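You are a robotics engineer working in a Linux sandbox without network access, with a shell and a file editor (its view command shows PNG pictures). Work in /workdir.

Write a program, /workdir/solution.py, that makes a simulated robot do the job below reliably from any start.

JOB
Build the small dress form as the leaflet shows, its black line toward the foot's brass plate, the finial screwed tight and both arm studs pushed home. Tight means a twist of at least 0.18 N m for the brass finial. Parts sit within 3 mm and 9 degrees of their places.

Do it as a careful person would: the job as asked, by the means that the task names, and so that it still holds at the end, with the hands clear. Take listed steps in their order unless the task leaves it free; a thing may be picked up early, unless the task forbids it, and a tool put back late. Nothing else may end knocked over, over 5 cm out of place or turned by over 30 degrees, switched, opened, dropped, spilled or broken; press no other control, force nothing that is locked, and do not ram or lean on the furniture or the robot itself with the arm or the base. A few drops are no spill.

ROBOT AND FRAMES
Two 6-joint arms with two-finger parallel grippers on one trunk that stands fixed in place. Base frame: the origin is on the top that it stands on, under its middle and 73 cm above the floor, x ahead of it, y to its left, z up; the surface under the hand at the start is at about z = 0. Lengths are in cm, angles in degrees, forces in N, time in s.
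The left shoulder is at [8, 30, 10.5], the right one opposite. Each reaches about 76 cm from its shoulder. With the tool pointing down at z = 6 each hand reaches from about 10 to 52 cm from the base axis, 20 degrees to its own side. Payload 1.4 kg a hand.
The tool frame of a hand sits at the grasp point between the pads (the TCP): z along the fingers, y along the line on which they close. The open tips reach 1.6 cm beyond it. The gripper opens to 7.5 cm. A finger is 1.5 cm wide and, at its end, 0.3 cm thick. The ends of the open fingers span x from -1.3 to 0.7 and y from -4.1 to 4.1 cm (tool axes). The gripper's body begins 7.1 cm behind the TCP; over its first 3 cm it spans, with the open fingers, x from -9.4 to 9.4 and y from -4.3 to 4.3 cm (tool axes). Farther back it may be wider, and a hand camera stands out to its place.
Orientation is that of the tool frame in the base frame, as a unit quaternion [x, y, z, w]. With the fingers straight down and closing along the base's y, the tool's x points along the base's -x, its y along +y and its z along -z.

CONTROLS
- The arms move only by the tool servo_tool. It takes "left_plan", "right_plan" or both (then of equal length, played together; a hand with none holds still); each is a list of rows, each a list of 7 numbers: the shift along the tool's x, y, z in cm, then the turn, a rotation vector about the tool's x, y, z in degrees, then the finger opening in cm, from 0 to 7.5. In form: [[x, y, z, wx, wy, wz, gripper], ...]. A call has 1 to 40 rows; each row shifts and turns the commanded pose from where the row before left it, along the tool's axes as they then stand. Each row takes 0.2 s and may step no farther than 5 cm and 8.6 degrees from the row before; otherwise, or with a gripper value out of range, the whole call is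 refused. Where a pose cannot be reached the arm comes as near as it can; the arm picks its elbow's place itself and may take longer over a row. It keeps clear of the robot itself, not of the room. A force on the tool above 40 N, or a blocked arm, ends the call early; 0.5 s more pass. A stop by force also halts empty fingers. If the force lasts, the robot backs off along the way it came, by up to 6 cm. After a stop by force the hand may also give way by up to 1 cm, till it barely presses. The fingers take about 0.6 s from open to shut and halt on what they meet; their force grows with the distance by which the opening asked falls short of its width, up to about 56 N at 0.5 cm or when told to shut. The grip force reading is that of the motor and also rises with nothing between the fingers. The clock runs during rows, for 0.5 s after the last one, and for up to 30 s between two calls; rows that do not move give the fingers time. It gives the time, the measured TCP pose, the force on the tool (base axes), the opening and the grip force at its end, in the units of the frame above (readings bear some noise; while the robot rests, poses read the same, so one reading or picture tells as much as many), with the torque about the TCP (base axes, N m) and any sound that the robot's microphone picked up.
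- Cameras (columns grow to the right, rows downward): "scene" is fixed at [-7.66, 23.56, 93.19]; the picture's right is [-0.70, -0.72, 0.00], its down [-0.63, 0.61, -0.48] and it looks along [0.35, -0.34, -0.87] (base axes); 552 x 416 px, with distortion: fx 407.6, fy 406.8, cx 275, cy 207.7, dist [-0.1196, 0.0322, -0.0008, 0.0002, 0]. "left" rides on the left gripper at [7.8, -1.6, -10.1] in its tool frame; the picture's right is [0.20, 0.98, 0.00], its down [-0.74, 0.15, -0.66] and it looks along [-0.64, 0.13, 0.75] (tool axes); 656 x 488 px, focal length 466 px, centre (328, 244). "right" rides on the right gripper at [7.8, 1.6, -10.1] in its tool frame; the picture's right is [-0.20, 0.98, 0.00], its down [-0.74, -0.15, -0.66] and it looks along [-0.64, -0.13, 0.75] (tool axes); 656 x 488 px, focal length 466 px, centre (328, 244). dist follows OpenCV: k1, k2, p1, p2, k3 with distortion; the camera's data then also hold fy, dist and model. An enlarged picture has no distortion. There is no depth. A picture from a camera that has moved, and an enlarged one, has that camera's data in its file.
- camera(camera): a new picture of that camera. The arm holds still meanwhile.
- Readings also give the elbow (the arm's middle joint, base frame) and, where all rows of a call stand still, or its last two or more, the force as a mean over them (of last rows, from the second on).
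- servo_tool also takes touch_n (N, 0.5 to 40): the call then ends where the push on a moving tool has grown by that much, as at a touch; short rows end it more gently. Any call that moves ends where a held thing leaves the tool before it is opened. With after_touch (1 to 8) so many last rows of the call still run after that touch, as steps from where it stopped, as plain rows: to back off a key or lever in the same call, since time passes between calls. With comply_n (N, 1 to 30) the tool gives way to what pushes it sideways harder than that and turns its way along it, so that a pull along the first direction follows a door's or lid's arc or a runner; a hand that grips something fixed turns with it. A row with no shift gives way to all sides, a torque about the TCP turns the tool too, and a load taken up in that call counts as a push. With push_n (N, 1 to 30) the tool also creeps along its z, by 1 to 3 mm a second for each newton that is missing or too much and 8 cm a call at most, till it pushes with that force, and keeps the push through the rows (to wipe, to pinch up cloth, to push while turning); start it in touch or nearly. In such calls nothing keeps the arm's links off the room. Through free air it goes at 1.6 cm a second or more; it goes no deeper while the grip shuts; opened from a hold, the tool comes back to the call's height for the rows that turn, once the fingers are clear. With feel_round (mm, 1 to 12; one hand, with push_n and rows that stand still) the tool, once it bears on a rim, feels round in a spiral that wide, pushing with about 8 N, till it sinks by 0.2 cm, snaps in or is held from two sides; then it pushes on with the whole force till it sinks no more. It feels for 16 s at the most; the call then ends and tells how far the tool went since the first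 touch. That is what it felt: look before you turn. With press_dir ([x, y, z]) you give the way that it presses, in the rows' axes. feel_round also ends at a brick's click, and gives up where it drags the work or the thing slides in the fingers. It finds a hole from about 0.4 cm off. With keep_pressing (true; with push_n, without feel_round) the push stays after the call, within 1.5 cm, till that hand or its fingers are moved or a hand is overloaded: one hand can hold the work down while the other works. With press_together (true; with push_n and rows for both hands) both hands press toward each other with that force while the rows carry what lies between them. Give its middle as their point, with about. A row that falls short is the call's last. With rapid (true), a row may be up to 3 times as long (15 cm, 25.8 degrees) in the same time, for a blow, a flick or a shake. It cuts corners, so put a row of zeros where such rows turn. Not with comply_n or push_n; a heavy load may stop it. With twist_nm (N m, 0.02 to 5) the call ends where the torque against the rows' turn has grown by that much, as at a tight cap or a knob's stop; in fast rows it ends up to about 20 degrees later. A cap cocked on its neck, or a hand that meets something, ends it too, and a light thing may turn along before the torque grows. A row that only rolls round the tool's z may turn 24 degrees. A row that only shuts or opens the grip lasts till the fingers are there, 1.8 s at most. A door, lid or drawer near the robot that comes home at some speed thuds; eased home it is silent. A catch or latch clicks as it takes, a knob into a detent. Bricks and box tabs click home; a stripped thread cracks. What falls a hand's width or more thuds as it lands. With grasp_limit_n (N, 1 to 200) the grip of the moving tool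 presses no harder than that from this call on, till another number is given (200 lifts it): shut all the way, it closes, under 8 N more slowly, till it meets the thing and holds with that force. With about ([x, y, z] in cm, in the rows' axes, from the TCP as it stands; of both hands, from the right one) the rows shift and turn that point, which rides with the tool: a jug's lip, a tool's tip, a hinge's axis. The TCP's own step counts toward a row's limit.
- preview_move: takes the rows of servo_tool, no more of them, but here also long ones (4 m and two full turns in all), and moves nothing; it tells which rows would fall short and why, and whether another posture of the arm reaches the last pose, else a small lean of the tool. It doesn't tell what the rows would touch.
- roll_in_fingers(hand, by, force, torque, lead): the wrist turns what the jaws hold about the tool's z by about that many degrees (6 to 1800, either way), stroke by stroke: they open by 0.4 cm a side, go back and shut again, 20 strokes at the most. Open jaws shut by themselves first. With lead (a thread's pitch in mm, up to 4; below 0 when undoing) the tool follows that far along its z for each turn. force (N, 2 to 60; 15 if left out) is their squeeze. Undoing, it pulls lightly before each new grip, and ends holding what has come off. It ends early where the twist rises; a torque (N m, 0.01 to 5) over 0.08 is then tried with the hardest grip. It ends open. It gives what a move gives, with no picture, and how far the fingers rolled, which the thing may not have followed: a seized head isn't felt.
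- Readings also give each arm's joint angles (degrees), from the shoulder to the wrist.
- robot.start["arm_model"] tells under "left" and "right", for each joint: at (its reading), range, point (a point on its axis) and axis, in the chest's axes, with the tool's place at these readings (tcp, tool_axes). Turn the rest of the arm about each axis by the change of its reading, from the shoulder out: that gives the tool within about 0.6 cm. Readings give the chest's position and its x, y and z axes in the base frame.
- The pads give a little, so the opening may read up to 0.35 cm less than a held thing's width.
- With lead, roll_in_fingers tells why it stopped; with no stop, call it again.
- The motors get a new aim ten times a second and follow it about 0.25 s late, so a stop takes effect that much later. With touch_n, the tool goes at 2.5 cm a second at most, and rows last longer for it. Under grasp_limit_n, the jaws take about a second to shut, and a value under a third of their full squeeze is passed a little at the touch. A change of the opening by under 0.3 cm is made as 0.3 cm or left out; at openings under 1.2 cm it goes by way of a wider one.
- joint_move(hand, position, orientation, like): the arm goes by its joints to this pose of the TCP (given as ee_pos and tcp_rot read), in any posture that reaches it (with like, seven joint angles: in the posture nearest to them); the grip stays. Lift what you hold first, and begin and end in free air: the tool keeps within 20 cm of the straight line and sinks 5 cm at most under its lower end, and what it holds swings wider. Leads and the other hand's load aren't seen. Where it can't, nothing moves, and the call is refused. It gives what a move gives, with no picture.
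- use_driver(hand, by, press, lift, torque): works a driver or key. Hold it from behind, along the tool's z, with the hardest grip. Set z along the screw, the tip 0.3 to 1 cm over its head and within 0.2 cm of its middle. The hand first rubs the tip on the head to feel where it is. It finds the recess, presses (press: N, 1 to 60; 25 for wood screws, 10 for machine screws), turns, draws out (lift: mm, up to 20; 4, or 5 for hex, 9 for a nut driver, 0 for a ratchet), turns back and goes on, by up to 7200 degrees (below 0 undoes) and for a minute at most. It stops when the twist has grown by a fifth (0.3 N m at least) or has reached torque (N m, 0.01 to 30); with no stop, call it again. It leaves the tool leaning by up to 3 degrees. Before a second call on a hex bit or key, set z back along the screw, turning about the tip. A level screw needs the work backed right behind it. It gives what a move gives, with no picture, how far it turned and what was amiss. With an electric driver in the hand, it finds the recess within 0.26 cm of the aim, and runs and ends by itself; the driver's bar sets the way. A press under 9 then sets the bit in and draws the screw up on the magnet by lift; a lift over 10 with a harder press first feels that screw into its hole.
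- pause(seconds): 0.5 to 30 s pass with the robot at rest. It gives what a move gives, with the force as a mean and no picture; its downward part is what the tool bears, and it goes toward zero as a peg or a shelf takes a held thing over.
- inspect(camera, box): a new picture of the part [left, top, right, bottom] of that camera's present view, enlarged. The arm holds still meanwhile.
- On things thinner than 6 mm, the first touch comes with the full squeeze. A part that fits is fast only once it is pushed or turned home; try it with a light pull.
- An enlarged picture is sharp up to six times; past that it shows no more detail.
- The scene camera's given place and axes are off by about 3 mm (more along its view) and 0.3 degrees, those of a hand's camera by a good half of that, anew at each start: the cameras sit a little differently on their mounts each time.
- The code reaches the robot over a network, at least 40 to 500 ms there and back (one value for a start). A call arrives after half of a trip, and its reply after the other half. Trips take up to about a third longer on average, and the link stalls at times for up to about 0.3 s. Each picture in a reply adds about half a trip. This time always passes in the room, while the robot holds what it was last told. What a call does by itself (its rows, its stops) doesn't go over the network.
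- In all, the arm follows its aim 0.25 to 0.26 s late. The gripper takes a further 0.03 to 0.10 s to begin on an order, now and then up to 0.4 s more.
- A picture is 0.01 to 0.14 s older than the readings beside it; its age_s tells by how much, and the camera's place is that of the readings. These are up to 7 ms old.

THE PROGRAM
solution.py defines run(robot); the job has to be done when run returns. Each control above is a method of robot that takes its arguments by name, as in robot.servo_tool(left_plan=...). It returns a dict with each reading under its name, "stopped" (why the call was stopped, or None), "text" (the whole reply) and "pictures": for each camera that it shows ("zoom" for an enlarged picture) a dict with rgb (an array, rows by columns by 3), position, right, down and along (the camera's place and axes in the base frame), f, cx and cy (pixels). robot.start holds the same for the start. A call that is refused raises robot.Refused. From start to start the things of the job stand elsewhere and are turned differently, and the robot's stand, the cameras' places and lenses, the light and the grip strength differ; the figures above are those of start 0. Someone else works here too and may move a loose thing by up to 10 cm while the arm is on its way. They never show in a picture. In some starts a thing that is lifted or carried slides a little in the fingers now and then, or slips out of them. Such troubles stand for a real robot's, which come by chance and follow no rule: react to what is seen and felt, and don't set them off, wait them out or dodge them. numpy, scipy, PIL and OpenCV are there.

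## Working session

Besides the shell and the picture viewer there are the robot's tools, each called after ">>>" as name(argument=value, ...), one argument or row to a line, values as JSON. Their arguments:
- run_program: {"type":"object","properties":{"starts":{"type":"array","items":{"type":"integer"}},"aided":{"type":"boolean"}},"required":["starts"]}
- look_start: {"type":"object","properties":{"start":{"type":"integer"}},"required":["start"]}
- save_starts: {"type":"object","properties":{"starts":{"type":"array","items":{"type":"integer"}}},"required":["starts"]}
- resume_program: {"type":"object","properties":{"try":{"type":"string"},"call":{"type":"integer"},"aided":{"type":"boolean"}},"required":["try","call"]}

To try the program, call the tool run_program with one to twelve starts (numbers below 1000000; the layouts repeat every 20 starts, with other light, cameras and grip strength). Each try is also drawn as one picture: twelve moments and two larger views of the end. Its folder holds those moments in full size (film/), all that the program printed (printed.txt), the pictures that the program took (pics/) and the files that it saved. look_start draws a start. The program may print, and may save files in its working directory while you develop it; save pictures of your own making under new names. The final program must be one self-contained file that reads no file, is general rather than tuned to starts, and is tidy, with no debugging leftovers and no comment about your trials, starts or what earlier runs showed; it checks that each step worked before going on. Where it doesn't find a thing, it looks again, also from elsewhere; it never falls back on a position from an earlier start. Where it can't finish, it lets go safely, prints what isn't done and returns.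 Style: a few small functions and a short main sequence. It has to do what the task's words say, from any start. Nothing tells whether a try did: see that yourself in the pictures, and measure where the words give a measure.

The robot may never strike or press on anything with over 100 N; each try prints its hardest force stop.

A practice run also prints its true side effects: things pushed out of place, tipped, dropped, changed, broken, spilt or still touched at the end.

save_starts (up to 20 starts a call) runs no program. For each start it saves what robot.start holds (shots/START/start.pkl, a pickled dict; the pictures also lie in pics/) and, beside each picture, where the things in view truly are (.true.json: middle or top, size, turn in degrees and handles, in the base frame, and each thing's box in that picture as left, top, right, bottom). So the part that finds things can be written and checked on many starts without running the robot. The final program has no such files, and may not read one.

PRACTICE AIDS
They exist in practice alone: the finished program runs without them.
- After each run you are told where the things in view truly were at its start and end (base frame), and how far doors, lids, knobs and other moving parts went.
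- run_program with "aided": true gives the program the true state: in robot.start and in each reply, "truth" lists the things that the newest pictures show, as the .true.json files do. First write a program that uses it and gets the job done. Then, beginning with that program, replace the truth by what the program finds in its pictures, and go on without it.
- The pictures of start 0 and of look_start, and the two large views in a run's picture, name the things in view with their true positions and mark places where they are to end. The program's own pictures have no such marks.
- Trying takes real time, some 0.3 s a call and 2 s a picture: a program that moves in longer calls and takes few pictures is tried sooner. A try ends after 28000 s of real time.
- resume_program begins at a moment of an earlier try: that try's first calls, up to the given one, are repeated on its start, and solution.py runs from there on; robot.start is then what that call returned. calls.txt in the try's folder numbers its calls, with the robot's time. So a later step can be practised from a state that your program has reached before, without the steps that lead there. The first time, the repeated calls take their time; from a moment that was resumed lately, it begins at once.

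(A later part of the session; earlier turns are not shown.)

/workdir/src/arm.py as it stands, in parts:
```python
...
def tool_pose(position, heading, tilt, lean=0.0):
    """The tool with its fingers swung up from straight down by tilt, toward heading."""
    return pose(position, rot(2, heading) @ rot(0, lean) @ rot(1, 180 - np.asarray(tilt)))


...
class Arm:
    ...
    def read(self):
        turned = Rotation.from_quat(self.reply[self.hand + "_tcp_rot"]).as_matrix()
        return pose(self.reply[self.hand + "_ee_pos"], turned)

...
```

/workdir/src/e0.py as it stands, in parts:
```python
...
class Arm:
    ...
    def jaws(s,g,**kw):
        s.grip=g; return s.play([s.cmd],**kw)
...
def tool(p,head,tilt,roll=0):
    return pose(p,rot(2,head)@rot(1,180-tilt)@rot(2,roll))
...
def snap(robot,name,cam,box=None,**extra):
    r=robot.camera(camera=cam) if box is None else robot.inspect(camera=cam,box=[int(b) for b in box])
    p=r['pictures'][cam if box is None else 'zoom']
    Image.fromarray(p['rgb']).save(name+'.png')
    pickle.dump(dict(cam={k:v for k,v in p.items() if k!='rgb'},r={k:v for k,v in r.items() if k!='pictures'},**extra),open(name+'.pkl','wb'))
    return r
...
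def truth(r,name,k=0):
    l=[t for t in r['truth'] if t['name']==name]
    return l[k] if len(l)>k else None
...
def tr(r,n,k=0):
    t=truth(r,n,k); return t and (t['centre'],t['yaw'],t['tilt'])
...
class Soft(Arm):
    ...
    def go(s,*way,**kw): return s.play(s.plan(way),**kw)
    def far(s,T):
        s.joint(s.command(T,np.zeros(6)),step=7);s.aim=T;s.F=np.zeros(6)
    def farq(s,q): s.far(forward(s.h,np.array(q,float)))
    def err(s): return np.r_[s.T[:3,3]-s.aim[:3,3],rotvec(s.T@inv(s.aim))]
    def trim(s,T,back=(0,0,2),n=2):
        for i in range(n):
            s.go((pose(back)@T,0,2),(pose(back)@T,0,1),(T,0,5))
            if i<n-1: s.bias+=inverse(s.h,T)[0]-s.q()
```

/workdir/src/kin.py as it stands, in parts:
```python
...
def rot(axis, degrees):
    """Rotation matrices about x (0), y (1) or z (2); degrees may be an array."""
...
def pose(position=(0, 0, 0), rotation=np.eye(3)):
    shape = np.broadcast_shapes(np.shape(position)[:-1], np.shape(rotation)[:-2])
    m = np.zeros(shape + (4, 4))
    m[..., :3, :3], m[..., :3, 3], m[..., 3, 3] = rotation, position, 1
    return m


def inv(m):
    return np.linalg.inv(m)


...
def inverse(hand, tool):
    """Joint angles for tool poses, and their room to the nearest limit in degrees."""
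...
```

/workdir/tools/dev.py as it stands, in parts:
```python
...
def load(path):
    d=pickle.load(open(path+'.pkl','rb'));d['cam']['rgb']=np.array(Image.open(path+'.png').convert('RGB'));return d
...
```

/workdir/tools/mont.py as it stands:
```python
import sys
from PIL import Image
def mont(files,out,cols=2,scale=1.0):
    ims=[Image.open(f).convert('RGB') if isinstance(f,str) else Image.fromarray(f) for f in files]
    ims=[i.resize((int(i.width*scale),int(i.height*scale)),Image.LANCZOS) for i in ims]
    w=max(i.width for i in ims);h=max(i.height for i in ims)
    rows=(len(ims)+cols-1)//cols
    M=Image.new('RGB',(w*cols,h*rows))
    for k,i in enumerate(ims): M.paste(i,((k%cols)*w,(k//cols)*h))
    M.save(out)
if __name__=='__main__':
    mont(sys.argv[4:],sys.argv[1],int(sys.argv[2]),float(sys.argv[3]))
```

View /workdir/start0/pics/000_scene.png

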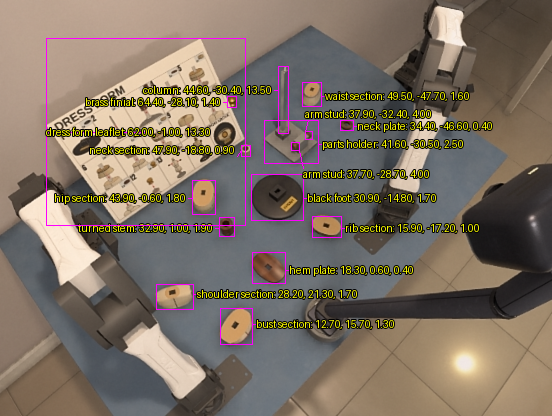

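```bash
cd /workdir && cat src/x7.py; cat src/e0.py; cat tools/dev.py
```

```text
def run(robot):
    R=Soft(robot,'right',0)
    E=pose([0,.3,0],rot(2,2.3));TH=44
    R.jaws(5);R.go((pose([0,-5,4])@R.aim,0,5),(pose([0,-5,25])@R.aim,0,5))
    R.farq([-40,-40,120,20,0,0]);r=snap(robot,'a','scene');print(tr(r,'column'),tr(r,'black foot'))
    G=tool([43.4,-29.4,2.1],-1,TH)@inv(E);R.grip=7.5
    R.far(pose([0,0,12])@G);R.trim(pose([0,0,1])@G,n=3);R.go((G,0,4));print(R.err(),R.r['right_contact_force']);snap(robot,'g','right')
    R.jaws(0);R.go((pose([0,0,10])@G,0,10));print(R.r['right_grip_width'],tr(R.r,'waist section'));snap(robot,'g2','right')
    R.go((pose([0,0,31])@G,0,10))
    T=tool([30.3,.5,30],-1,TH)@inv(E);R.far(pose([0,0,3])@T);R.trim(T,n=3);snap(robot,'h','right');R.play([R.cmd])
    c=truth(R.r,'waist section');print(c,R.err(),truth(R.r,'column'))
    H=inv(R.T)@pose(c['centre'],R.T[:3,:3]@E[:3,:3]@rot(1,TH-180))@pose([0,0,-1.6])
    M0=pose([30.3,.5,25.4],rot(2,-1));rng=np.random.default_rng(0)
    def at(p,lean=0,w=(0,0,0)): return M@pose(p,turn(np.array([-5,4,0])*lean+w))@inv(H)
    def sh(tag):
        x=inv(M0)@R.T@H;print('  ',tag,x[:3,3],rotvec(x).round(0),tr(R.r,'column'),extra(R.r)[1]);return x[2,3]
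    for k in range(8):
        o=[*rng.uniform(-.15,.15,2),0];M=M0@pose(o,rot(2,rng.uniform(-1.5,1.5)));print(k,np.array(o))
        R.trim(at([0,0,1.7],0))
        if k%2==0:
            R.go((at([0,0,.7],0),0,3),(at([.15,.1,0],1),[0,0,-1],6));sh('down')
            R.go((at([-.3,-.3,-.2],1),[-2,-2,-1],10));sh('sweep')
            R.go((at([-.1,-.1,-.6],.3),[-1,-1,-2],6),(at([0,0,-1.5]),[0,0,-1],8));z=sh('in')
        else:
            R.go((at([0,0,.7],0),0,3),(at([0,0,0],.4),[0,0,-1],6));sh('down')
            for A0 in (.5,1.5):
                R.go(*[(at([0,0,-.3],.4),[(A0+i/36)*np.cos(i*.7),(A0+i/36)*np.sin(i*.7),-1],1) for i in range(36)]);z=sh('spiral')
                if z<-.5: break
            R.go((at([0,0,-1.5]),[0,0,-1],8));z=sh('in')
        if k<2: snap(robot,f'i{k}','right')
        R.go((at([0,0,2.5],0),0,10))
import pickle
from PIL import Image
np.set_printoptions(precision=2,suppress=True,linewidth=200)
LOG=[]
def measured(r,h): return pose(r[h+'_ee_pos'],Rotation.from_quat(r[h+'_tcp_rot']).as_matrix())
def myq(r,h):
    a=r[h+'_joint angles']; s=-1 if h=='left' else 1
    return np.array([s*a[0],a[1],a[3],a[4],s*(a[5]-90),s*a[6]])
class Arm:
    def __init__(s,robot,h):
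        s.robot,s.h=robot,h; s.r=robot.start; s.cmd=measured(s.r,h); s.grip=s.r[h+'_grip_width']
    @property
    def T(s): return measured(s.r,s.h)
    def rows(s,poses,start):
        rows=[];a=start
        for b in poses:
            d=inv(a)@b; rows.append([*map(float,d[:3,3]),*map(float,rotvec(d)),float(s.grip)]);a=b
        return rows
    def play(s,poses,**kw):
        for i in range(0,len(poses),40):
            s.r=s.robot.servo_tool(**{s.h+'_plan':s.rows(poses[i:i+40],s.cmd)},**kw); s.cmd=poses[i:i+40][-1]
            if s.r['stopped']: print('STOP',s.r['stopped']);break
        return s.r
    def joint(s,T,step=5):
        q0,_=inverse(s.h,s.cmd);q1,m=inverse(s.h,T)
        if m<0: print('UNREACH',q1,m)
        n=int(max(np.linalg.norm(q1-q0)/step*1.3,1))+1
        return s.play(list(forward(s.h,q0+(q1-q0)*np.linspace(0,1,n+1)[1:,None])))
    def line(s,T,step=2,**kw):
        d=inv(s.cmd)@T;w=rotvec(d);n=int(max(np.linalg.norm(d[:3,3])/step,np.linalg.norm(w)/6))+1
        return s.play([s.cmd@pose(d[:3,3]*t,turn(w*t)) for t in np.linspace(0,1,n+1)[1:]],**kw)
    def jaws(s,g,**kw):
        s.grip=g; return s.play([s.cmd],**kw)
    def show(s,tag=''):
        T=s.T; print(tag,s.h,'t',s.r['t'],'pos',T[:3,3],'err',T[:3,3]-s.cmd[:3,3],rotvec(T@inv(s.cmd)),'F',s.r[s.h+'_contact_force'],'w',s.r[s.h+'_grip_width'],'q',myq(s.r,s.h))
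def tool(p,head,tilt,roll=0):
    return pose(p,rot(2,head)@rot(1,180-tilt)@rot(2,roll))
def proj(c,P):
    d=np.asarray(P,float)-c['position'];z=d@c['along'];x=d@c['right']/z;y=d@c['down']/z
    if 'dist' in c:
        k=c['dist'];r2=x*x+y*y;g=1+k[0]*r2+k[1]*r2*r2;x,y=x*g,y*g
    return np.stack([c['cx']+c['f']*x,c['cy']+c.get('fy',c['f'])*y],-1),z
def snap(robot,name,cam,box=None,**extra):
    r=robot.camera(camera=cam) if box is None else robot.inspect(camera=cam,box=[int(b) for b in box])
    p=r['pictures'][cam if box is None else 'zoom']
    Image.fromarray(p['rgb']).save(name+'.png')
    pickle.dump(dict(cam={k:v for k,v in p.items() if k!='rgb'},r={k:v for k,v in r.items() if k!='pictures'},**extra),open(name+'.pkl','wb'))
    return r
def scene_at(robot,name,P,size,**extra):
    if 'scene' not in robot.start['pictures']: robot.start['pictures']['scene']=robot.camera(camera='scene')['pictures']['scene']
    c=robot.start['pictures']['scene'];u,z=proj(c,P);h=size*c['f']/z/2
    return snap(robot,name,'scene',np.clip([u[0]-h*1.33,u[1]-h,u[0]+h*1.33,u[1]+h],0,[552,416,552,416]),**extra)
def rise(a):
    a.grip=1.0
    T0=a.cmd;piv=np.array([0.6,0,-8.]);P=(T0@[*piv,1])[:3];path=[];tilt=0
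    for dz in np.arange(1,21,1.0):
        while True:
            T=pose(P+[0,0,dz],rot(2,myq(a.r,a.h)[0])@rot(1,-tilt)@rot(2,-myq(a.r,a.h)[0])@T0[:3,:3])@pose(-piv)
            if inverse(a.h,T)[1]>2 or tilt>60:break
            tilt+=0.5
        path.append(T)
    a.play(path)
def goq(a,q): return a.joint(forward(a.h,np.array(q,float)),step=7)
def park(a):
    s=1 if a.h=='left' else -1
    goq(a,[s*10,-50,120,0,0,0]);goq(a,[s*10,-78,165,0,-s*75,0])
def truth(r,name,k=0):
    l=[t for t in r['truth'] if t['name']==name]
    return l[k] if len(l)>k else None
def settle(a,T,way=(0,0,-1),back=2.0):
    q,_=inverse(a.h,T);qb,_=inverse(a.h,pose(-np.array(way)*back)@T)
    s=np.sign(q-qb);qb=q-s*np.maximum(np.abs(q-qb),[1.5,2,2.5,2.8,2,2])
    q0,_=inverse(a.h,a.cmd)
    path=[q0+(qb-q0)*t for t in (.33,.67,1,1)]+[qb+(q-qb)*t for t in(.3,.55,.75,.9,1)]
    return a.play(list(forward(a.h,np.array(path))))

def extra(r): return {k:v for k,v in r.items() if not(k.startswith(('left','right','chest')) or k in('text','truth','pictures'))},[l for l in r['text'].split('\n') if not l.startswith(('left_','right_','chest','t:','left joints','right joints'))]
def tr(r,n,k=0):
    t=truth(r,n,k); return t and (t['centre'],t['yaw'],t['tilt'])
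KP=np.array([80,80,80,10,10,10.])
class Soft(Arm):
    def __init__(s,robot,h,grip=None,sync=True):
        super().__init__(robot,h);s.bias=np.zeros(6)
        if grip is not None: s.grip=grip
        if sync:
            T=s.T
            try: s.r=robot.joint_move(hand=h,position=list(T[:3,3]),orientation=list(Rotation.from_matrix(T[:3,:3]).as_quat()))
            except robot.Refused as e: print('refused',e)
        s.aim=s.cmd;s.F=np.zeros(6)
    def q(s): return inverse(s.h,s.T)[0]
    def command(s,T,F):
        q,m=inverse(s.h,T)
        if m<0: print('UNREACH',q)
        return forward(s.h,q+s.bias+np.degrees(jacobian(s.h,q).T@F/KP))
    def plan(s,way):
        P=[]
        for T,F,n in way:
            F=np.r_[F,np.zeros(6)][:6];d=inv(s.aim)@T;w=rotvec(d)
            n=max(n,int(np.linalg.norm(d[:3,3])/3)+1,int(np.linalg.norm(w)/6)+1)
            P+=[s.command(s.aim@pose(d[:3,3]*t,turn(w*t)),s.F+(F-s.F)*t) for t in np.linspace(0,1,n+1)[1:]]
            s.aim,s.F=T,F
        return P
    def go(s,*way,**kw): return s.play(s.plan(way),**kw)
    def far(s,T):
        s.joint(s.command(T,np.zeros(6)),step=7);s.aim=T;s.F=np.zeros(6)
    def farq(s,q): s.far(forward(s.h,np.array(q,float)))
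    def err(s): return np.r_[s.T[:3,3]-s.aim[:3,3],rotvec(s.T@inv(s.aim))]
    def trim(s,T,back=(0,0,2),n=2):
        for i in range(n):
            s.go((pose(back)@T,0,2),(pose(back)@T,0,1),(T,0,5))
            if i<n-1: s.bias+=inverse(s.h,T)[0]-s.q()
import sys;sys.path.insert(0,'/workdir/tools')
exec(open('/workdir/src/kin.py').read());exec(open('/workdir/src/e0.py').read())
from mont import mont
def load(path):
    d=pickle.load(open(path+'.pkl','rb'));d['cam']['rgb']=np.array(Image.open(path+'.png').convert('RGB'));return d
def ortho(cam,T,ax,ay,xr,yr,ppc=30,grid=1,gain=1.0):
    """resample the plane spanned by axes ax, ay of frame T"""
    xs=np.arange(xr[0],xr[1],1/ppc);ys=np.arange(yr[1],yr[0],-1/ppc)
    P=T[:3,3]+xs[None,:,None]*T[:3,ax]+ys[:,None,None]*T[:3,ay]
    u,_=proj(cam,P)
    im=cv2.remap(cam['rgb'],u[...,0].astype('f4'),u[...,1].astype('f4'),cv2.INTER_CUBIC)
    im=np.clip(im*gain,0,255).astype('u1')
    if grid:
        o=im.copy()
        for x in np.arange(np.ceil(xr[0]),xr[1],grid):
            c=int(round((x-xr[0])*ppc));cv2.line(o,(c,0),(c,len(ys)),(255,0,0) if abs(x)<1e-6 else (0,255,0),1);cv2.putText(im,f'{x:g}',(c+1,10),0,0.33,(255,255,0))
        for y in np.arange(np.ceil(yr[0]),yr[1],grid):
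            c=int(round((yr[1]-y)*ppc));cv2.line(o,(0,c),(len(xs),c),(255,0,0) if abs(y)<1e-6 else (0,255,0),1);cv2.putText(im,f'{y:g}',(1,c-1),0,0.33,(255,255,0))
        im=cv2.addWeighted(im,0.75,o,0.25,0)
    return im
def drawbox(im,cam,T,sx,sy,z0,z1,col=(255,0,0)):
    P=np.array([[x*sx/2,y*sy/2,z,1] for z in(z0,z1) for x,y in((1,1),(1,-1),(-1,-1),(-1,1))])@T.T
    u,z=proj(cam,P[:,:3])
    if z.min()<1: return
    for a,b in [(0,1),(1,2),(2,3),(3,0),(4,5),(5,6),(6,7),(7,4),(0,4),(1,5),(2,6),(3,7)]:
        cv2.line(im,tuple((u[a]*16).astype(int)),tuple((u[b]*16).astype(int)),col,1,cv2.LINE_AA,4)
def drawring(im,cam,T,a,b,z,col=(255,0,0)):
    t=np.linspace(0,6.283,60);P=np.c_[a*np.cos(t),b*np.sin(t),t*0+z,t*0+1]@T.T
    u,zz=proj(cam,P[:,:3])
    if zz.min()>1: cv2.polylines(im,[(u*16).astype('i4')],True,col,1,cv2.LINE_AA,4)
def tpose(t): return pose([*t['centre'][:2],t['foot_top_z'][0]],rot(2,t['yaw']))
```

```bash
cd /workdir && python3 tools/mont.py v/a.png 6 0.4 runs/013_start18/{hip,bust,shoulder,waist,rib}_{side,end,obl}.png runs/013_start18/hem_plate_{side,obl}.png runs/013_start18/foot_side.png runs/013_start18/{stem,neck,neck_plate,finial}_{side,obl}.png runs/013_start18/foot_obl.png runs/013_start18/holder_{side,end,obl}.png; cat runs/013_start0/calls.txt | tail -22 | cut -c1-200
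```

```text
56 140.1 s servo_tool
57 140.1 s inspect
58 146.3 s servo_tool
59 146.4 s inspect
60 152.9 s servo_tool
61 152.9 s inspect
62 155.2 s servo_tool
63 155.3 s inspect
64 160.5 s servo_tool
65 165.1 s servo_tool
66 165.9 s joint_move
67 171.9 s servo_tool
68 172.0 s inspect
69 181.4 s servo_tool
70 187.5 s servo_tool
71 187.5 s inspect
72 193.8 s servo_tool
73 193.9 s inspect
74 197.9 s servo_tool
75 198.8 s joint_move
76 200.9 s servo_tool
77 201.0 s inspectTraceback (most recent call last):
  File "/workdir/tools/mont.py", line 12, in <module>
    mont(sys.argv[4:],sys.argv[1],int(sys.argv[2]),float(sys.argv[3]))
    ~~~~^^^^^^^^^^^^^^^^^^^^^^^^^^^^^^^^^^^^^^^^^^^^^^^^^^^^^^^^^^^^^^
  File "/workdir/tools/mont.py", line 4, in mont
    ims=[Image.open(f).convert('RGB') if isinstance(f,str) else Image.fromarray(f) for f in files]
         ~~~~~~~~~~^^^
    fp = builtins.open(filename, "rb")
FileNotFoundError: [Errno 2] No such file or directory: 'runs/013_start18/foot_side.png'
```

View /workdir/v/a.png

```text
The path /workdir/v/a.png does not exist. Please provide a valid path.
```

View /workdir/runs/013_start0/film.png

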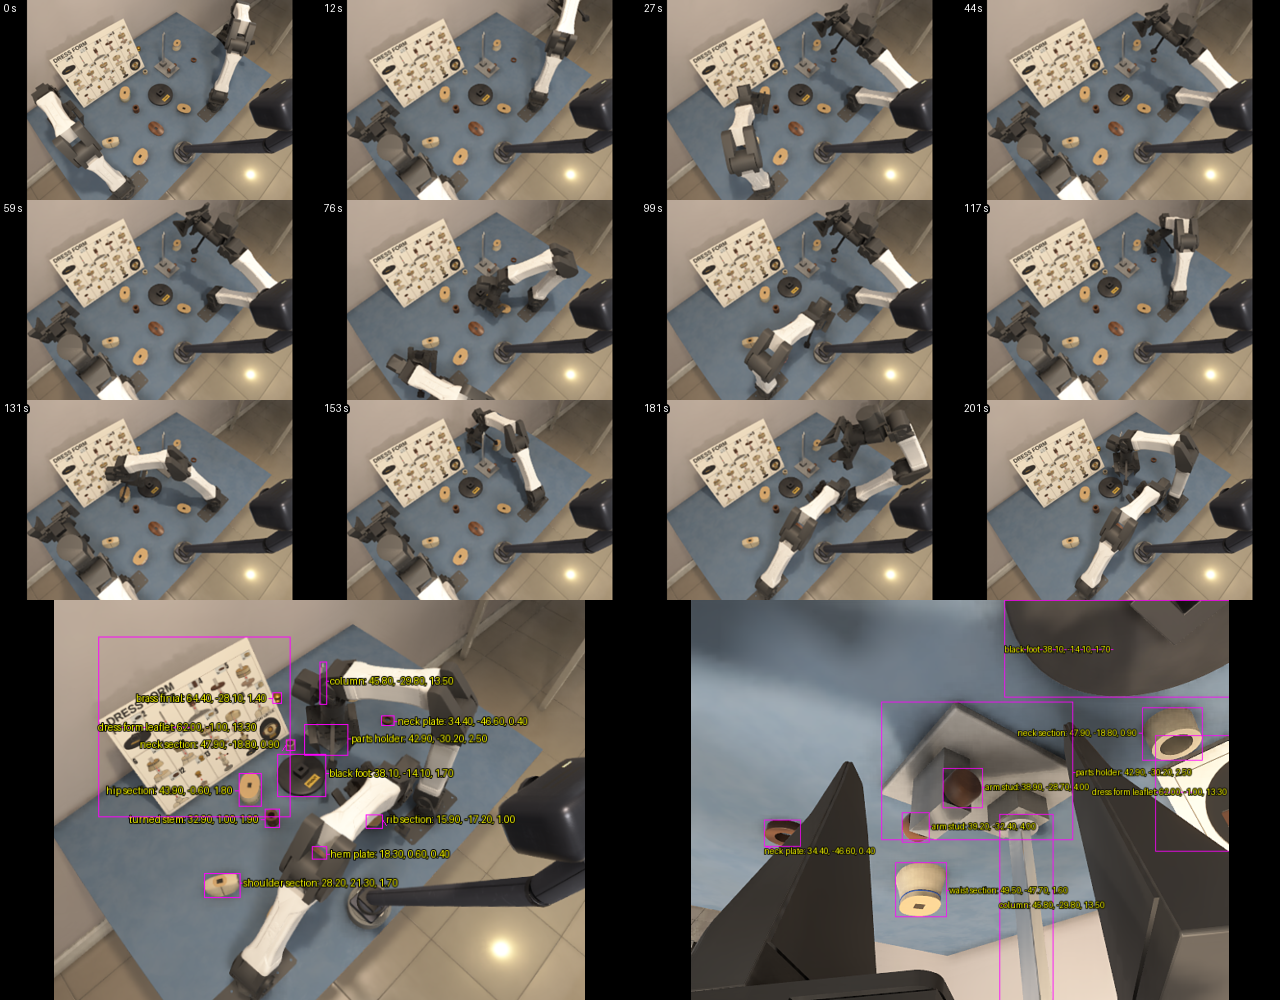

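```bash
cd /workdir && python3 tools/mont.py v/a.png 6 0.4 runs/013_start18/{hip,bust,shoulder,waist,rib}_{side,end,obl}.png runs/013_start18/hem_plate_{side,obl}.png runs/013_start18/foot_end.png runs/013_start18/{stem,neck,neck_plate,finial}_{side,obl}.png runs/013_start18/foot_obl.png runs/013_start18/holder_{side,end,obl}.png
```

```text
(no output)
```

View /workdir/v/a.png

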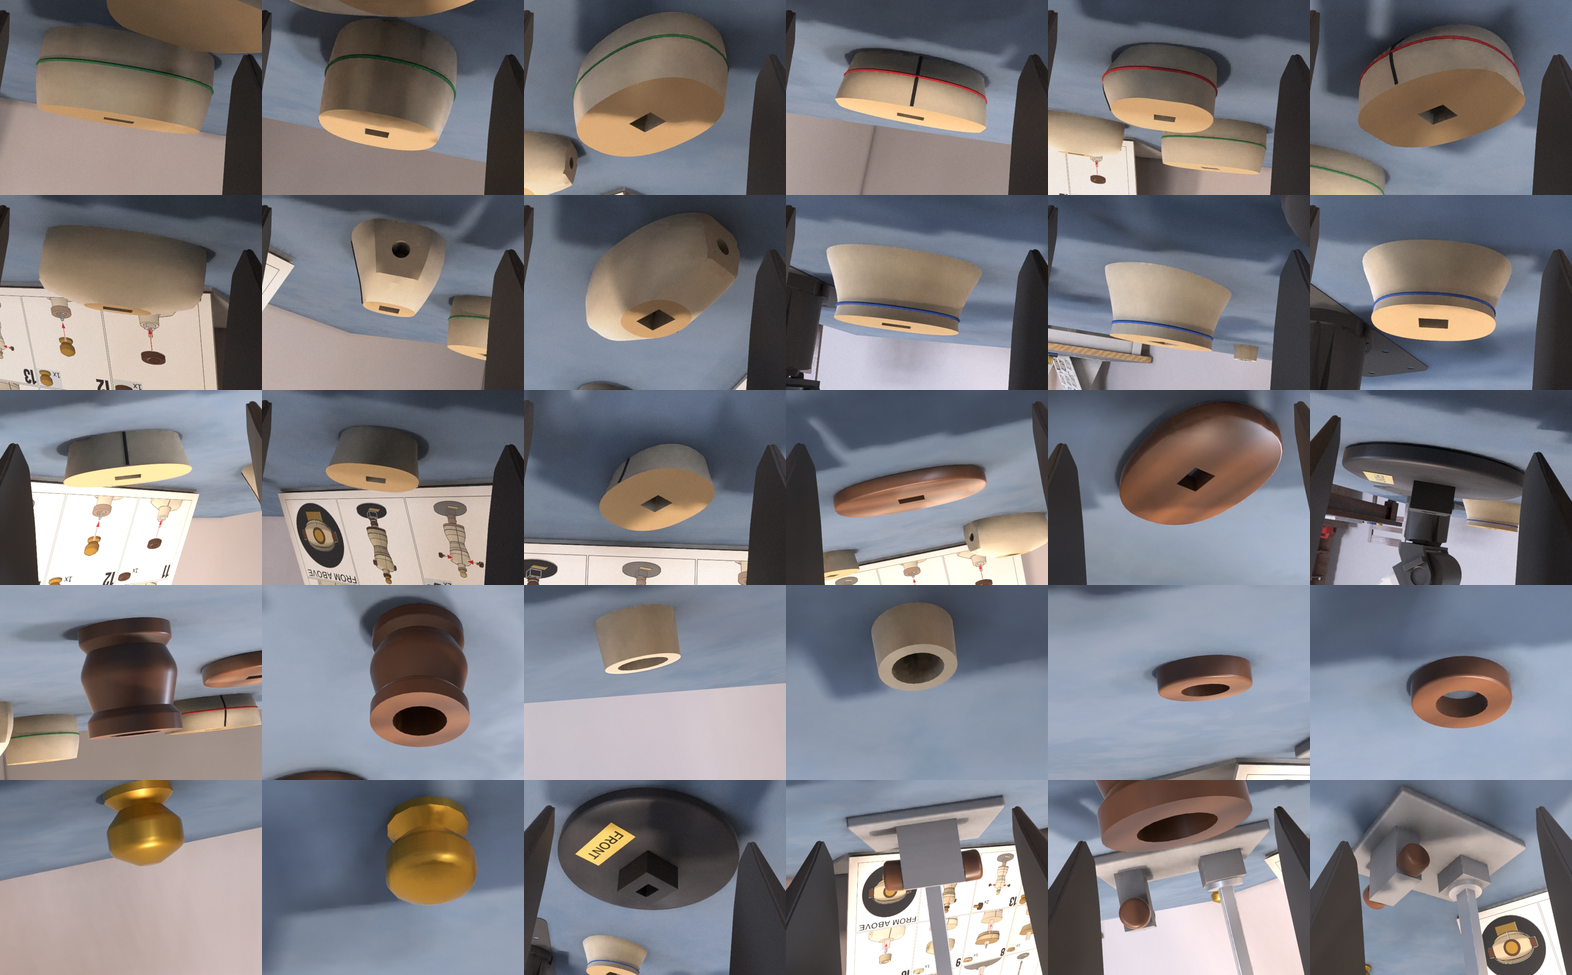

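```bash
cd /workdir && cat > /tmp/a.py <<'E'
exec(open('src/kin.py').read());exec(open('src/arm.py').read())
hd=np.arange(0,181,2.)
for tilt in (-20,-30,-40,-45,-55,-70):
  for z in (2,10,20,27,30,33):
    s=''
    for r in (18,24,30,36,42,48):
        T=tool_pose(np.array([6+r,-30,z]),hd,tilt)
        q,m=inverse('right',T);ok=m>2
        s+=f' r{r}:'+(f'{hd[ok].min():.0f}-{hd[ok].max():.0f}({m.max():.0f})' if ok.any() else '-').ljust(12)
    print(tilt,z,s)
E
python3 /tmp/a.py; python3 - <<'E'
import pickle
d=pickle.load(open('/workdir/shots/0/start.pkl','rb'))
for j in d['arm_model']['right'].items(): print(j)
E
```

```text
-20 2  r18:0-144(34)    r24:0-136(40)    r30:0-130(38)    r36:26-128(34)   r42:62-126(30)   r48:84-124(24)  
-20 10  r18:0-144(18)    r24:22-136(24)   r30:50-130(25)   r36:70-128(23)   r42:86-126(19)   r48:102-124(14) 
-20 20  r18:-            r24:122-136(5)   r30:112-130(7)   r36:114-128(7)   r42:122-126(4)   r48:-           
-20 27  r18:-            r24:-            r30:-            r36:-            r42:-            r48:-           
-20 30  r18:-            r24:-            r30:-            r36:-            r42:-            r48:-           
-20 33  r18:-            r24:-            r30:-            r36:-            r42:-            r48:-           
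-30 2  r18:0-150(34)    r24:0-140(40)    r30:26-134(39)   r36:56-130(37)   r42:72-128(32)   r48:88-126(26)  
-30 10  r18:46-150(20)   r24:58-140(27)   r30:68-134(28)   r36:78-130(26)   r42:88-128(23)   r48:100-126(18) 
-30 20  r18:150-150(2)   r24:116-140(10)  r30:108-134(13)  r36:108-130(13)  r42:114-128(10)  r48:122-126(5)  
-30 27  r18:-            r24:-            r30:-            r36:-            r42:-            r48:-           
-30 30  r18:-            r24:-            r30:-            r36:-            r42:-            r48:-           
-30 33  r18:-            r24:-            r30:-            r36:-            r42:-            r48:-           
-40 2  r18:0-156(34)    r24:26-142(40)   r30:54-136(42)   r36:68-130(38)   r42:80-128(34)   r48:92-126(29)  
-40 10  r18:68-156(22)   r24:72-142(30)   r30:78-136(31)   r36:84-130(29)   r42:92-128(26)   r48:100-126(21) 
-40 20  r18:150-156(5)   r24:116-142(14)  r30:108-136(17)  r36:106-130(16)  r42:110-128(14)  r48:114-126(11) 
-40 27  r18:-            r24:140-142(3)   r30:128-136(6)   r36:124-130(8)   r42:124-128(6)   r48:-           
-40 30  r18:-            r24:-            r30:136-136(3)   r36:130-130(2)   r42:-            r48:-           
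-40 33  r18:-            r24:-            r30:-            r36:-            r42:-            r48:-           
-45 2  r18:0-152(34)    r24:42-144(40)   r30:60-136(43)   r36:74-132(39)   r42:84-128(35)   r48:92-126(30)  
-45 10  r18:74-160(23)   r24:78-144(32)   r30:82-136(33)   r36:88-132(31)   r42:94-128(28)   r48:100-126(22) 
-45 20  r18:150-160(6)   r24:116-144(16)  r30:108-136(19)  r36:106-132(19)  r42:108-128(17)  r48:112-126(14) 
-45 27  r18:-            r24:138-144(6)   r30:126-136(10)  r36:120-132(10)  r42:120-128(9)   r48:124-126(4)  
-45 30  r18:-            r24:-            r30:132-136(5)   r36:126-132(5)   r42:126-128(3)   r48:-           
-45 33  r18:-            r24:-            r30:-            r36:-            r42:-            r48:-           
-55 2  r18:38-148(33)   r24:60-146(38)   r30:72-136(36)   r36:82-130(35)   r42:88-126(34)   r48:96-124(31)  
-55 10  r18:86-164(22)   r24:86-146(34)   r30:90-136(33)   r36:92-130(33)   r42:96-126(30)   r48:102-124(26) 
-55 20  r18:156-164(7)   r24:118-146(20)  r30:110-136(22)  r36:108-130(22)  r42:108-126(20)  r48:110-124(17) 
-55 27  r18:-            r24:134-146(10)  r30:122-136(14)  r36:118-130(15)  r42:116-126(12)  r48:118-124(10) 
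-55 30  r18:-            r24:140-146(6)   r30:128-136(10)  r36:122-130(11)  r42:120-126(8)   r48:122-124(5)  
-55 33  r18:-            r24:146-146(2)   r30:132-136(6)   r36:126-130(7)   r42:124-126(4)   r48:-           
-70 2  r18:68-150(32)   r24:80-142(27)   r30:88-132(24)   r36:94-126(22)   r42:98-122(20)   r48:100-120(19) 
-70 10  r18:100-160(21)  r24:100-144(22)  r30:100-132(21)  r36:100-126(20)  r42:102-122(19)  r48:104-120(18) 
-70 20  r18:160-168(9)   r24:122-144(18)  r30:114-132(18)  r36:110-126(18)  r42:108-122(18)  r48:108-120(18) 
-70 27  r18:168-168(3)   r24:134-144(15)  r30:122-132(18)  r36:116-126(18)  r42:114-122(16)  r48:114-120(13) 
-70 30  r18:-            r24:136-144(12)  r30:124-132(15)  r36:118-126(17)  r42:116-122(15)  r48:116-120(10) 
-70 33  r18:-            r24:140-144(9)   r30:126-132(13)  r36:120-126(12)  r42:118-122(11)  r48:118-120(8)  
('at', [-61.26, 20.96, 0.0, 80.24, 78.83, 90.54, -61.06])
('range', [[-148.0, 173.0], [-88.0, 118.0], [0.0, 0.0], [2.0, 175.0], [-88.0, 88.0], [2.0, 178.0], [-118.0, 118.0]])
('point', [[6.0, -30.0, -4.09], [6.96, -31.75, 0.0], [6.96, -31.75, 0.0], [11.5, -40.03, 24.66], [23.62, -62.13, 25.78], [25.52, -65.59, 18.38], [23.59, -62.14, 14.86]])
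('axis', [[0.0, 0.0, 1.0], [0.8768, 0.4808, 0.0], [0.0, 0.0, 0.0], [0.8768, 0.4808, 0.0], [0.8768, 0.4808, 0.0], [-0.4808, 0.8768, 0.0006], [-0.0086, -0.0041, -1.0]])
('slides', [False, False, False, False, False, False, False])
('tcp', [19.07, -62.18, 1.79])
('tool_axes', [[-1.0, 0.0034, 0.0086], [0.0034, 1.0, -0.0041], [-0.0086, -0.0041, -1.0]])
```

```bash
cd /workdir && cat src/kin.py src/e0.py src/x7.py > solution.py && cat runs/012_start5/printed.txt | cut -c1-250 | tail -12
```

```text
  File "solution.py", line 191, in go
    def go(s,*way,**kw): return s.play(s.plan(way),**kw)
                                ~~~~~~^^^^^^^^^^^^^^^^^^
  File "solution.py", line 109, in play
    s.r=s.robot.servo_tool(**{s.h+'_plan':s.rows(poses[i:i+40],s.cmd)},**kw); s.cmd=poses[i:i+40][-1]
        ~~~~~~~~~~~~~~~~~~^^^^^^^^^^^^^^^^^^^^^^^^^^^^^^^^^^^^^^^^^^^^^^^^^^
    return self._answer()
           ~~~~~~~~~~~~^^
Refused: row 1 steps farther than a row can; nothing moved
```

>>> resume_program(
  try="011_start5",
  call=57,
  aided=true,
)

```text
start 5: the program crashed; ended at 182 s after 18 calls; force stops 0; side effects: fm waist is still touched; picture: runs/014_start5/film.png
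truly, at the start (base frame, cm): black foot middle [24.7, 0.1, 1.7], turned 162.0 degrees; column middle [36.3, -17.1, 13.5], turned -80.0 degrees; turned stem middle [29.0, -31.7, 1.9], turned -159.0 degrees; hem plate middle [32.5, 20.7, 0.4], turned 53.0 degrees; hip section middle [47.5, 38.6, 1.8], turned -56.0 degrees; waist section middle [43.4, -29.4, 1.6], turned -1.0 degrees; rib section middle [16.2, 14.5, 1.0], turned 43.0 degrees; bust section middle [44.4, 25.3, 1.3], turned -170.0 degrees; shoulder section middle [23.8, 35.7, 1.7], turned 167.0 degrees; neck section middle [10.3, -0.6, 0.9], turned 43.0 degrees; neck plate middle [25.9, -41.4, 0.4], turned 64.0 degrees; arm stud middle [29.2, -16.4, 4.0], turned 99.0 degrees; brass finial middle [39.6, -39.4, 1.4], turned 172.0 degrees; parts holder middle [33.3, -17.6, 2.5], turned -80.0 degrees; dress form leaflet middle [63.1, 1.9, 13.3], turned -93.0 degrees
truly, at the end (base frame, cm): black foot middle [30.2, 0.5, 1.7], turned 179.0 degrees; column middle [30.3, 0.5, 14.1], turned -1.0 degrees; turned stem middle [29.0, -31.7, 1.9], turned -159.0 degrees; hem plate middle [32.5, 20.7, 0.4], turned 53.0 degrees; hip section middle [47.5, 38.6, 1.8], turned -56.0 degrees; waist section middle [40.6, -13.2, 29.1], turned -3.0 degrees; rib section middle [16.2, 14.5, 1.0], turned 43.0 degrees; bust section middle [44.4, 25.3, 1.3], turned -170.0 degrees; shoulder section middle [23.8, 35.7, 1.7], turned 167.0 degrees; neck section middle [10.3, -0.6, 0.9], turned 43.0 degrees; neck plate middle [25.9, -41.4, 0.4], turned 64.0 degrees; brass finial middle [39.6, -39.4, 1.4], turned 172.0 degrees; parts holder middle [33.1, -18.0, 2.5], turned -82.0 degrees; dress form leaflet middle [63.1, 1.9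, 13.3], turned -93.0 degrees
([30.3, 0.5, 14.1], -1.0, 0) ([30.2, 0.5, 1.7], 179.0, 0)
[-0.   -0.    0.04 -0.36 -0.17 -0.08] [0.0, -0.8, 1.5]
4.91 ([43.1, -29.6, 10.1], -2.0, 2)
UNREACH [ 62.46  33.64  13.76 109.26  38.42  52.92]
UNREACH [ 62.82  34.    14.12 108.83  39.05  53.03] -20.82533244982838
UNREACH [ 62.46  33.94  13.76 108.96  38.42  52.92]
UNREACH [ 62.46  34.25  13.76 108.65  38.42  52.92]
UNREACH [ 62.46  34.25  13.76 108.65  38.42  52.92]
UNREACH [ 62.46  34.5   13.76 108.4   38.42  52.92]
UNREACH [ 62.46  34.75  13.76 108.15  38.42  52.92]
UNREACH [ 62.46  30.    23.99 102.66  38.42  52.92]
UNREACH [62.46 27.21 30.24 99.21 38.42 52.92]
UNREACH [62.46 25.29 34.7  96.67 38.42 52.92]
UNREACH [ 62.46  32.62  18.36 105.67  38.42  52.92]
UNREACH [ 62.46  34.25  13.76 108.65  38.42  52.92]
UNREACH [ 62.46  34.25  13.76 108.65  38.42  52.92]
UNREACH [ 62.46  34.5   13.76 108.4   38.42  52.92]
UNREACH [ 62.46  34.75  13.76 108.15  38.42  52.92]
UNREACH [ 62.46  30.    23.99 102.66  38.42  52.92]
UNREACH [62.46 27.21 30.24 99.21 38.42 52.92]
UNREACH [62.46 25.29 34.7  96.67 38.42 52.92]
Traceback (most recent call last):
  File "solution.py", line 212, in run
    T=tool([30.3,.5,30],-1,TH)@inv(E);R.far(pose([0,0,3])@T);R.trim(T,n=3);snap(robot,'h','right');R.play([R.cmd])
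                                                             ~~~~~~^^^^^^^
  File "solution.py", line 201, in trim
    s.go((pose(back)@T,0,2),(pose(back)@T,0,1),(T,0,5))
    ~~~~^^^^^^^^^^^^^^^^^^^^^^^^^^^^^^^^^^^^^^^^^^^^^^^
  File "solution.py", line 194, in go
    def go(s,*way,**kw): return s.play(s.plan(way),**kw)
                                ~~~~~~^^^^^^^^^^^^^^^^^^
  File "solution.py", line 112, in play
    s.r=s.robot.servo_tool(**{s.h+'_plan':s.rows(poses[i:i+40],s.cmd)},**kw); s.cmd=poses[i:i+40][-1]
        ~~~~~~~~~~~~~~~~~~^^^^^^^^^^^^^^^^^^^^^^^^^^^^^^^^^^^^^^^^^^^^^^^^^^
Refused: row 1 steps farther than a row can; nothing moved
```

```bash
cd /workdir && cat > src/x9.py <<'E'
def run(robot):
    R=Soft(robot,'right',0)
    E=pose([0,.3,0],rot(2,2.3));TH=44
    print(R.q(),R.T[:3,3],np.degrees(np.arctan2(R.T[1,2],R.T[0,2])))
    C=pose([30.3,.5,0]);A=R.aim;hd=np.degrees(np.arctan2(R.T[1,2],R.T[0,2]))
    for a in (10,20,30,45,62):
        R.go(*[(C@pose(rotation=rot(2,b))@inv(C)@A,0,2) for b in (a-5,a)]);r=snap(robot,'a','scene');print(a,R.err(),R.r['right_moment'],tr(r,'column'),tr(r,'black foot'))
    R.go((R.T,0,5))
    R.jaws(5);R.go((R.aim@pose([0,0,-6]),0,5));R.go((pose([0,0,22])@R.aim,0,5))
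    R.farq([-10,-40,120,20,0,0]);r=snap(robot,'a','scene');print(tr(r,'column'),tr(r,'black foot'));col=truth(r,'column')
    G=tool([43.4,-29.4,2.1],-1,TH)@inv(E);R.grip=7.5
    R.far(pose([0,0,12])@G);R.trim(pose([0,0,1])@G,n=3);R.go((G,0,4));print(R.err(),R.r['right_contact_force']);snap(robot,'g','right')
    R.jaws(0);R.go((pose([0,0,10])@G,0,10));print(R.r['right_grip_width'],tr(R.r,'waist section'));snap(robot,'g2','right')
    R.go((pose([-4,0,30])@G,0,10))
    T=tool([*col['centre'][:2],30],col['yaw'],TH)@inv(E);R.far(pose([0,0,2])@T);R.trim(T,back=(0,0,1.5),n=3);snap(robot,'h','right');r=snap(robot,'b','scene')
    print(R.err(),tr(r,'waist section'),tr(r,'column'))
E
cat src/kin.py src/e0.py src/x9.py > solution.py
```

```text
(no output)
```

>>> resume_program(
  try="011_start5",
  call=57,
  aided=true,
)

```text
start 5: the program crashed; ended at 178 s after 21 calls; force stops 1, the hardest at 74 N; side effects: none; picture: runs/015_start5/film.png
truly, at the start (base frame, cm): black foot middle [24.7, 0.1, 1.7], turned 162.0 degrees; column middle [36.3, -17.1, 13.5], turned -80.0 degrees; turned stem middle [29.0, -31.7, 1.9], turned -159.0 degrees; hem plate middle [32.5, 20.7, 0.4], turned 53.0 degrees; hip section middle [47.5, 38.6, 1.8], turned -56.0 degrees; waist section middle [43.4, -29.4, 1.6], turned -1.0 degrees; rib section middle [16.2, 14.5, 1.0], turned 43.0 degrees; bust section middle [44.4, 25.3, 1.3], turned -170.0 degrees; shoulder section middle [23.8, 35.7, 1.7], turned 167.0 degrees; neck section middle [10.3, -0.6, 0.9], turned 43.0 degrees; neck plate middle [25.9, -41.4, 0.4], turned 64.0 degrees; arm stud middle [29.2, -16.4, 4.0], turned 99.0 degrees; brass finial middle [39.6, -39.4, 1.4], turned 172.0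 degrees; parts holder middle [33.3, -17.6, 2.5], turned -80.0 degrees; dress form leaflet middle [63.1, 1.9, 13.3], turned -93.0 degrees
truly, at the end (base frame, cm): black foot middle [31.0, 0.1, 1.7], turned -151.0 degrees; column middle [31.0, 0.1, 14.1], turned 27.0 degrees; turned stem middle [29.0, -31.7, 1.9], turned -159.0 degrees; hem plate middle [32.5, 20.7, 0.4], turned 53.0 degrees; hip section middle [47.5, 38.6, 1.8], turned -56.0 degrees; waist section middle [44.4, -30.1, 1.6], turned -4.0 degrees; rib section middle [16.2, 14.5, 1.0], turned 43.0 degrees; bust section middle [44.4, 25.3, 1.3], turned -170.0 degrees; shoulder section middle [23.8, 35.7, 1.7], turned 167.0 degrees; neck section middle [10.3, -0.6, 0.9], turned 43.0 degrees; neck plate middle [25.9, -41.4, 0.4], turned 64.0 degrees; brass finial middle [39.6, -39.4, 1.4], turned 172.0 degrees; dress form leaflet middle [63.1, 1.9, 13.3], turned -93.0 degrees
 ([31.1, 0.0, 1.7], -147.0, 0)
UNREACH [  33.25   50.57   55.73  114.33  -56.03 -137.39]
UNREACH [  32.66   46.81   61.67  108.09  -57.93 -132.6 ]
UNREACH [  32.12   43.07   67.37  101.47  -59.66 -127.22]
UNREACH [  31.64   39.29   72.98   94.35  -61.17 -121.18]
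UNREACH [  29.69   36.55   75.85   90.94  -61.83 -117.51]
UNREACH [  28.18   37.75   73.01   95.12  -61.19 -120.41]
UNREACH [  26.68   39.02   70.03   99.21  -60.51 -123.14]
UNREACH [  25.2    40.39   66.88  103.24  -59.79 -125.73]
UNREACH [  23.75   41.87   63.53  107.21  -59.03 -128.16]
UNREACH [  23.75   42.1    56.89  113.62  -59.03 -128.16]
UNREACH [  23.75   43.5    48.17  120.95  -59.03 -128.16]
UNREACH [  23.75   47.19   35.07  130.36  -59.03 -128.16]
UNREACH [  23.75   55.05   13.76  143.8   -59.03 -128.16]
UNREACH [  23.75   52.65   13.76  146.2   -59.03 -128.16]
UNREACH [  23.75   50.4    13.76  148.45  -59.03 -128.16]
UNREACH [  23.75   48.28   13.76  150.57  -59.03 -128.16]
UNREACH [  23.75   46.3    13.76  152.55  -59.03 -128.16]
([31.0, 0.1, 14.1], 27.0, 0) ([31.0, 0.1, 1.7], -151.0, 0)
STOP stopped in row 5 (right hand): the force on the tool passed its limit at 74 N (the readings are from after the stop); the commanded pose is now the measured one
Traceback (most recent call last):
  File "solution.py", line 214, in run
    R.far(pose([0,0,12])@G);R.trim(pose([0,0,1])@G,n=3);R.go((G,0,4));print(R.err(),R.r['right_contact_force']);snap(robot,'g','right')
                            ~~~~~~^^^^^^^^^^^^^^^^^^^^^
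  File "solution.py", line 201, in trim
    s.go((pose(back)@T,0,2),(pose(back)@T,0,1),(T,0,5))
    ~~~~^^^^^^^^^^^^^^^^^^^^^^^^^^^^^^^^^^^^^^^^^^^^^^^
  File "solution.py", line 194, in go
    def go(s,*way,**kw): return s.play(s.plan(way),**kw)
                                ~~~~~~^^^^^^^^^^^^^^^^^^
  File "solution.py", line 112, in play
    s.r=s.robot.servo_tool(**{s.h+'_plan':s.rows(poses[i:i+40],s.cmd)},**kw); s.cmd=poses[i:i+40][-1]
        ~~~~~~~~~~~~~~~~~~^^^^^^^^^^^^^^^^^^^^^^^^^^^^^^^^^^^^^^^^^^^^^^^^^^
Refused: row 1 steps farther than a row can; nothing moved
```

```bash
cd /workdir && grep -v UNREACH runs/015_start5/printed.txt | head -8 | cut -c1-220
```

```text
[ 35.15  -0.66 132.37  -3.61 -47.03 -31.33] [30.73  0.39  9.52] 88.91254784051121
10 [-0.02 -0.06 -0.05 -0.33  0.09 -1.75] [-0.2, -0.11, -0.59] ([30.4, 0.3, 14.4], 5.0, 1) ([30.3, 0.3, 1.7], -178.0, 0)
20 [ 0.17 -0.14 -0.07 -0.67 -0.2  -1.43] [0.3, -0.01, -0.54] ([30.8, 0.2, 14.4], 14.0, 1) ([30.7, 0.1, 1.7], -169.0, 0)
30 [ 0.33 -0.24 -0.11 -0.76 -0.54 -0.78] [0.04, -0.03, -0.62] ([31.0, 0.1, 14.4], 24.0, 1) ([30.9, 0.1, 1.7], -158.0, 0)
45 [ 0.43 -0.41 -0.11 -0.5  -0.45 -2.26] [0.16, -0.15, -0.56] ([31.2, 0.1, 14.4], 35.0, 1) ([31.0, 0.0, 1.7], -148.0, 0)
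62 [  0.51  -0.52  -0.09  -0.48  -0.57 -19.08] [0.22, -0.13, -0.54] ([31.2, 0.1, 14.4], 35.0, 1) ([31.1, 0.0, 1.7], -147.0, 0)
([31.0, 0.1, 14.1], 27.0, 0) ([31.0, 0.1, 1.7], -151.0, 0)
STOP stopped in row 5 (right hand): the force on the tool passed its limit at 74 N (the readings are from after the stop); the commanded pose is now the measured one
```

```bash
cd /workdir
cat > /tmp/a.py <<'E'
exec(open('src/kin.py').read());exec(open('src/arm.py').read())
def m(h,T): return inverse(h,T)[1]
print('x y | best phi: col thread leftpress hook | leftthread')
for x in (18,22,26,30,34,38):
  for y in (-9,-6,-3,0,3,6):
    out=[]
    for phi in np.arange(50,112,2.):
        col=max(min(m('right',tool_pose([x,y,z],phi-90,t)) for z in (9,13)) for t in (65,70,75))
        th=min(m('right',tool_pose([x,y,z],phi,44)) for z in (18,27,30))
        lo=m('right',tool_pose([x,y,8],phi,63))
        lp=max(m('left',tool_pose([x+6*np.cos(np.radians(phi)),y+6*np.sin(np.radians(phi)),21.5],phi+180,t)) for t in (70,80,90))
        lt=min(m('left',tool_pose([x,y,z],phi+180,44)) for z in (18,27,30))
        F=pose([x,y,21.5],rot(2,phi))
        a=np.arange(-180,180,5.)
        hk=np.minimum(*[m('right',F@pose([d,0,0],rot(0,a)@rot(1,180))) for d in (4.6,7)]);
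        out.append((min(col,th,lo,lp),phi,col,th,lo,lp,hk[a>0].max(),hk[a<0].max(),lt))
    print(x,y,np.round(max(out)).astype(int))
import json
for s in range(20):
    t={q['name']:q for q in (lambda d:d if isinstance(d,list) else d['things'])(json.load(open(f'shots/{s}/pics/000_scene.true.json')))}
    print(s,[(t[n]['centre'][:2],t[n]['yaw']) if n in t else None for n in('black foot','column')],end=' | ')
E
python3 /tmp/a.py
```

```text
x y | best phi: col thread leftpress hook | leftthread
18 -9 [ 10  86  10  11  14  47 -15  -1  18]
18 -6 [ 14  88  14  14  16  43 -21  -1  20]
18 -3 [ 16  90  19  16  19  41 -32  -2  20]
18 0 [ 18  90  19  18  22  40 -31  -6  18]
18 3 [ 19  92  23  19  27  36 -46  -8  17]
18 6 [ 20  92  21  20  32  27 -47 -20  14]
22 -9 [ 13  78  15  13  16  35 -19  -1   8]
22 -6 [ 16  80  17  16  18  33 -32  -2  11]
22 -3 [ 18  82  19  18  21  31 -32  -4  12]
22 0 [ 19  84  22  19  25  28 -38  -7  12]
22 3 [ 19  86  23  19  30  24 -51 -11  11]
22 6 [ 19  86  21  19  34  20 -41 -21   8]
26 -9 [ 16  70  17  16  18  24 -32  -2 -14]
26 -6 [ 17  72  17  18  21  23 -32  -6  -6]
26 -3 [ 18  76  22  18  24  23 -35  -6   1]
26 0 [ 19  78  23  19  28  21 -52 -11   3]
26 3 [ 19  80  23  19  33  19 -44 -19   2]
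26 6 [ 17  84  23  17  39  18 -38 -14   2]
30 -9 [ 18  64  20  18  22  19 -32  -4 -39]
30 -6 [ 18  68  23  18  25  19 -38  -5 -23]
30 -3 [ 18  70  23  19  29  18 -52 -11 -20]
30 0 [ 18  74  23  18  33  18 -45 -11 -11]
30 3 [ 16  80  24  16  40  19 -39   8  -4]
30 6 [  9  82  24  10  45   9 -37   4  -5]
34 -9 [ 16  66  24  16  30  16 -43  13 -54]
34 -6 [ 15  70  24  15  33  19 -51  15 -38]
34 -3 [ 16  72  24  16  37  16 -44  13 -27]
34 0 [ 14  76  25  14  41  16 -39  14 -20]
34 3 [  8  78  25   8  46   8 -36   9 -23]
34 6 [ -3  80  25  -3  51   0 -43   5 -16]
38 -9 [ 10  70  28  10  40  17 -47  25 -68]
38 -6 [ 10  72  28  10  43  16 -43  25 -55]
38 -3 [  9  74  28   9  46  12 -38  20 -43]
38 0 [  1  76  27   1  49   8 -34  15 -33]
38 3 [ -6  76  26  -6  53  -5 -45  10 -28]
38 6 [-16  78  27 -16  54 -12 -63   7 -27]
0 [([30.9, -14.8], -86.0), ([44.6, -30.4], -88.0)] | 1 [([23.5, -0.2], 37.0), ([36.8, -18.4], -94.0)] | 2 [([34.3, -14.5], -91.0), ([46.5, -36.8], -109.0)] | 3 [([36.0, 11.1], -177.0), ([46.7, -5.7], -88.0)] | 4 [([32.3, -12.3], 0.0), ([40.6, -32.3], -104.0)] | 5 [([24.7, 0.1], 162.0), ([36.3, -17.1], -80.0)] | 6 [([33.3, 13.4], -73.0), ([32.0, -12.0], -90.0)] | 7 [([35.1, 9.3], 178.0), ([42.1, -4.9], -85.0)] | 8 [([33.1, -7.3], -172.0), ([44.6, -33.4], -107.0)] | 9 [([38.6, -11.9], 95.0), ([38.0, -32.6], -107.0)] | 10 [([44.3, 10.8], -153.0), ([29.0, -5.0], -135.0)] | 11 [([36.5, 17.0], -89.0), ([47.1, -5.1], -98.0)] | 12 [([35.2, 14.7], 12.0), ([34.4, -7.4], -125.0)] | 13 [([22.0, -1.8], -77.0), ([32.9, -24.1], -94.0)] | 14 [([32.8, -5.3], -88.0), ([40.1, -20.5], -87.0)] | 15 [([21.0, -6.6], -151.0), ([37.9, -24.6], -86.0)] | 16 [([32.1, -12.8], 92.0), ([37.1, -39.3], -86.0)] | 17 [([37.9, -5.8], -106.0), ([36.4, -27.3], -108.0)] | 18 [([18.3, -7.7], -122.0),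 ([44.5, -15.5], -63.0)] | 19 [([39.7, 1.6], 109.0), ([36.9, -23.4], -69.0)] | 
```

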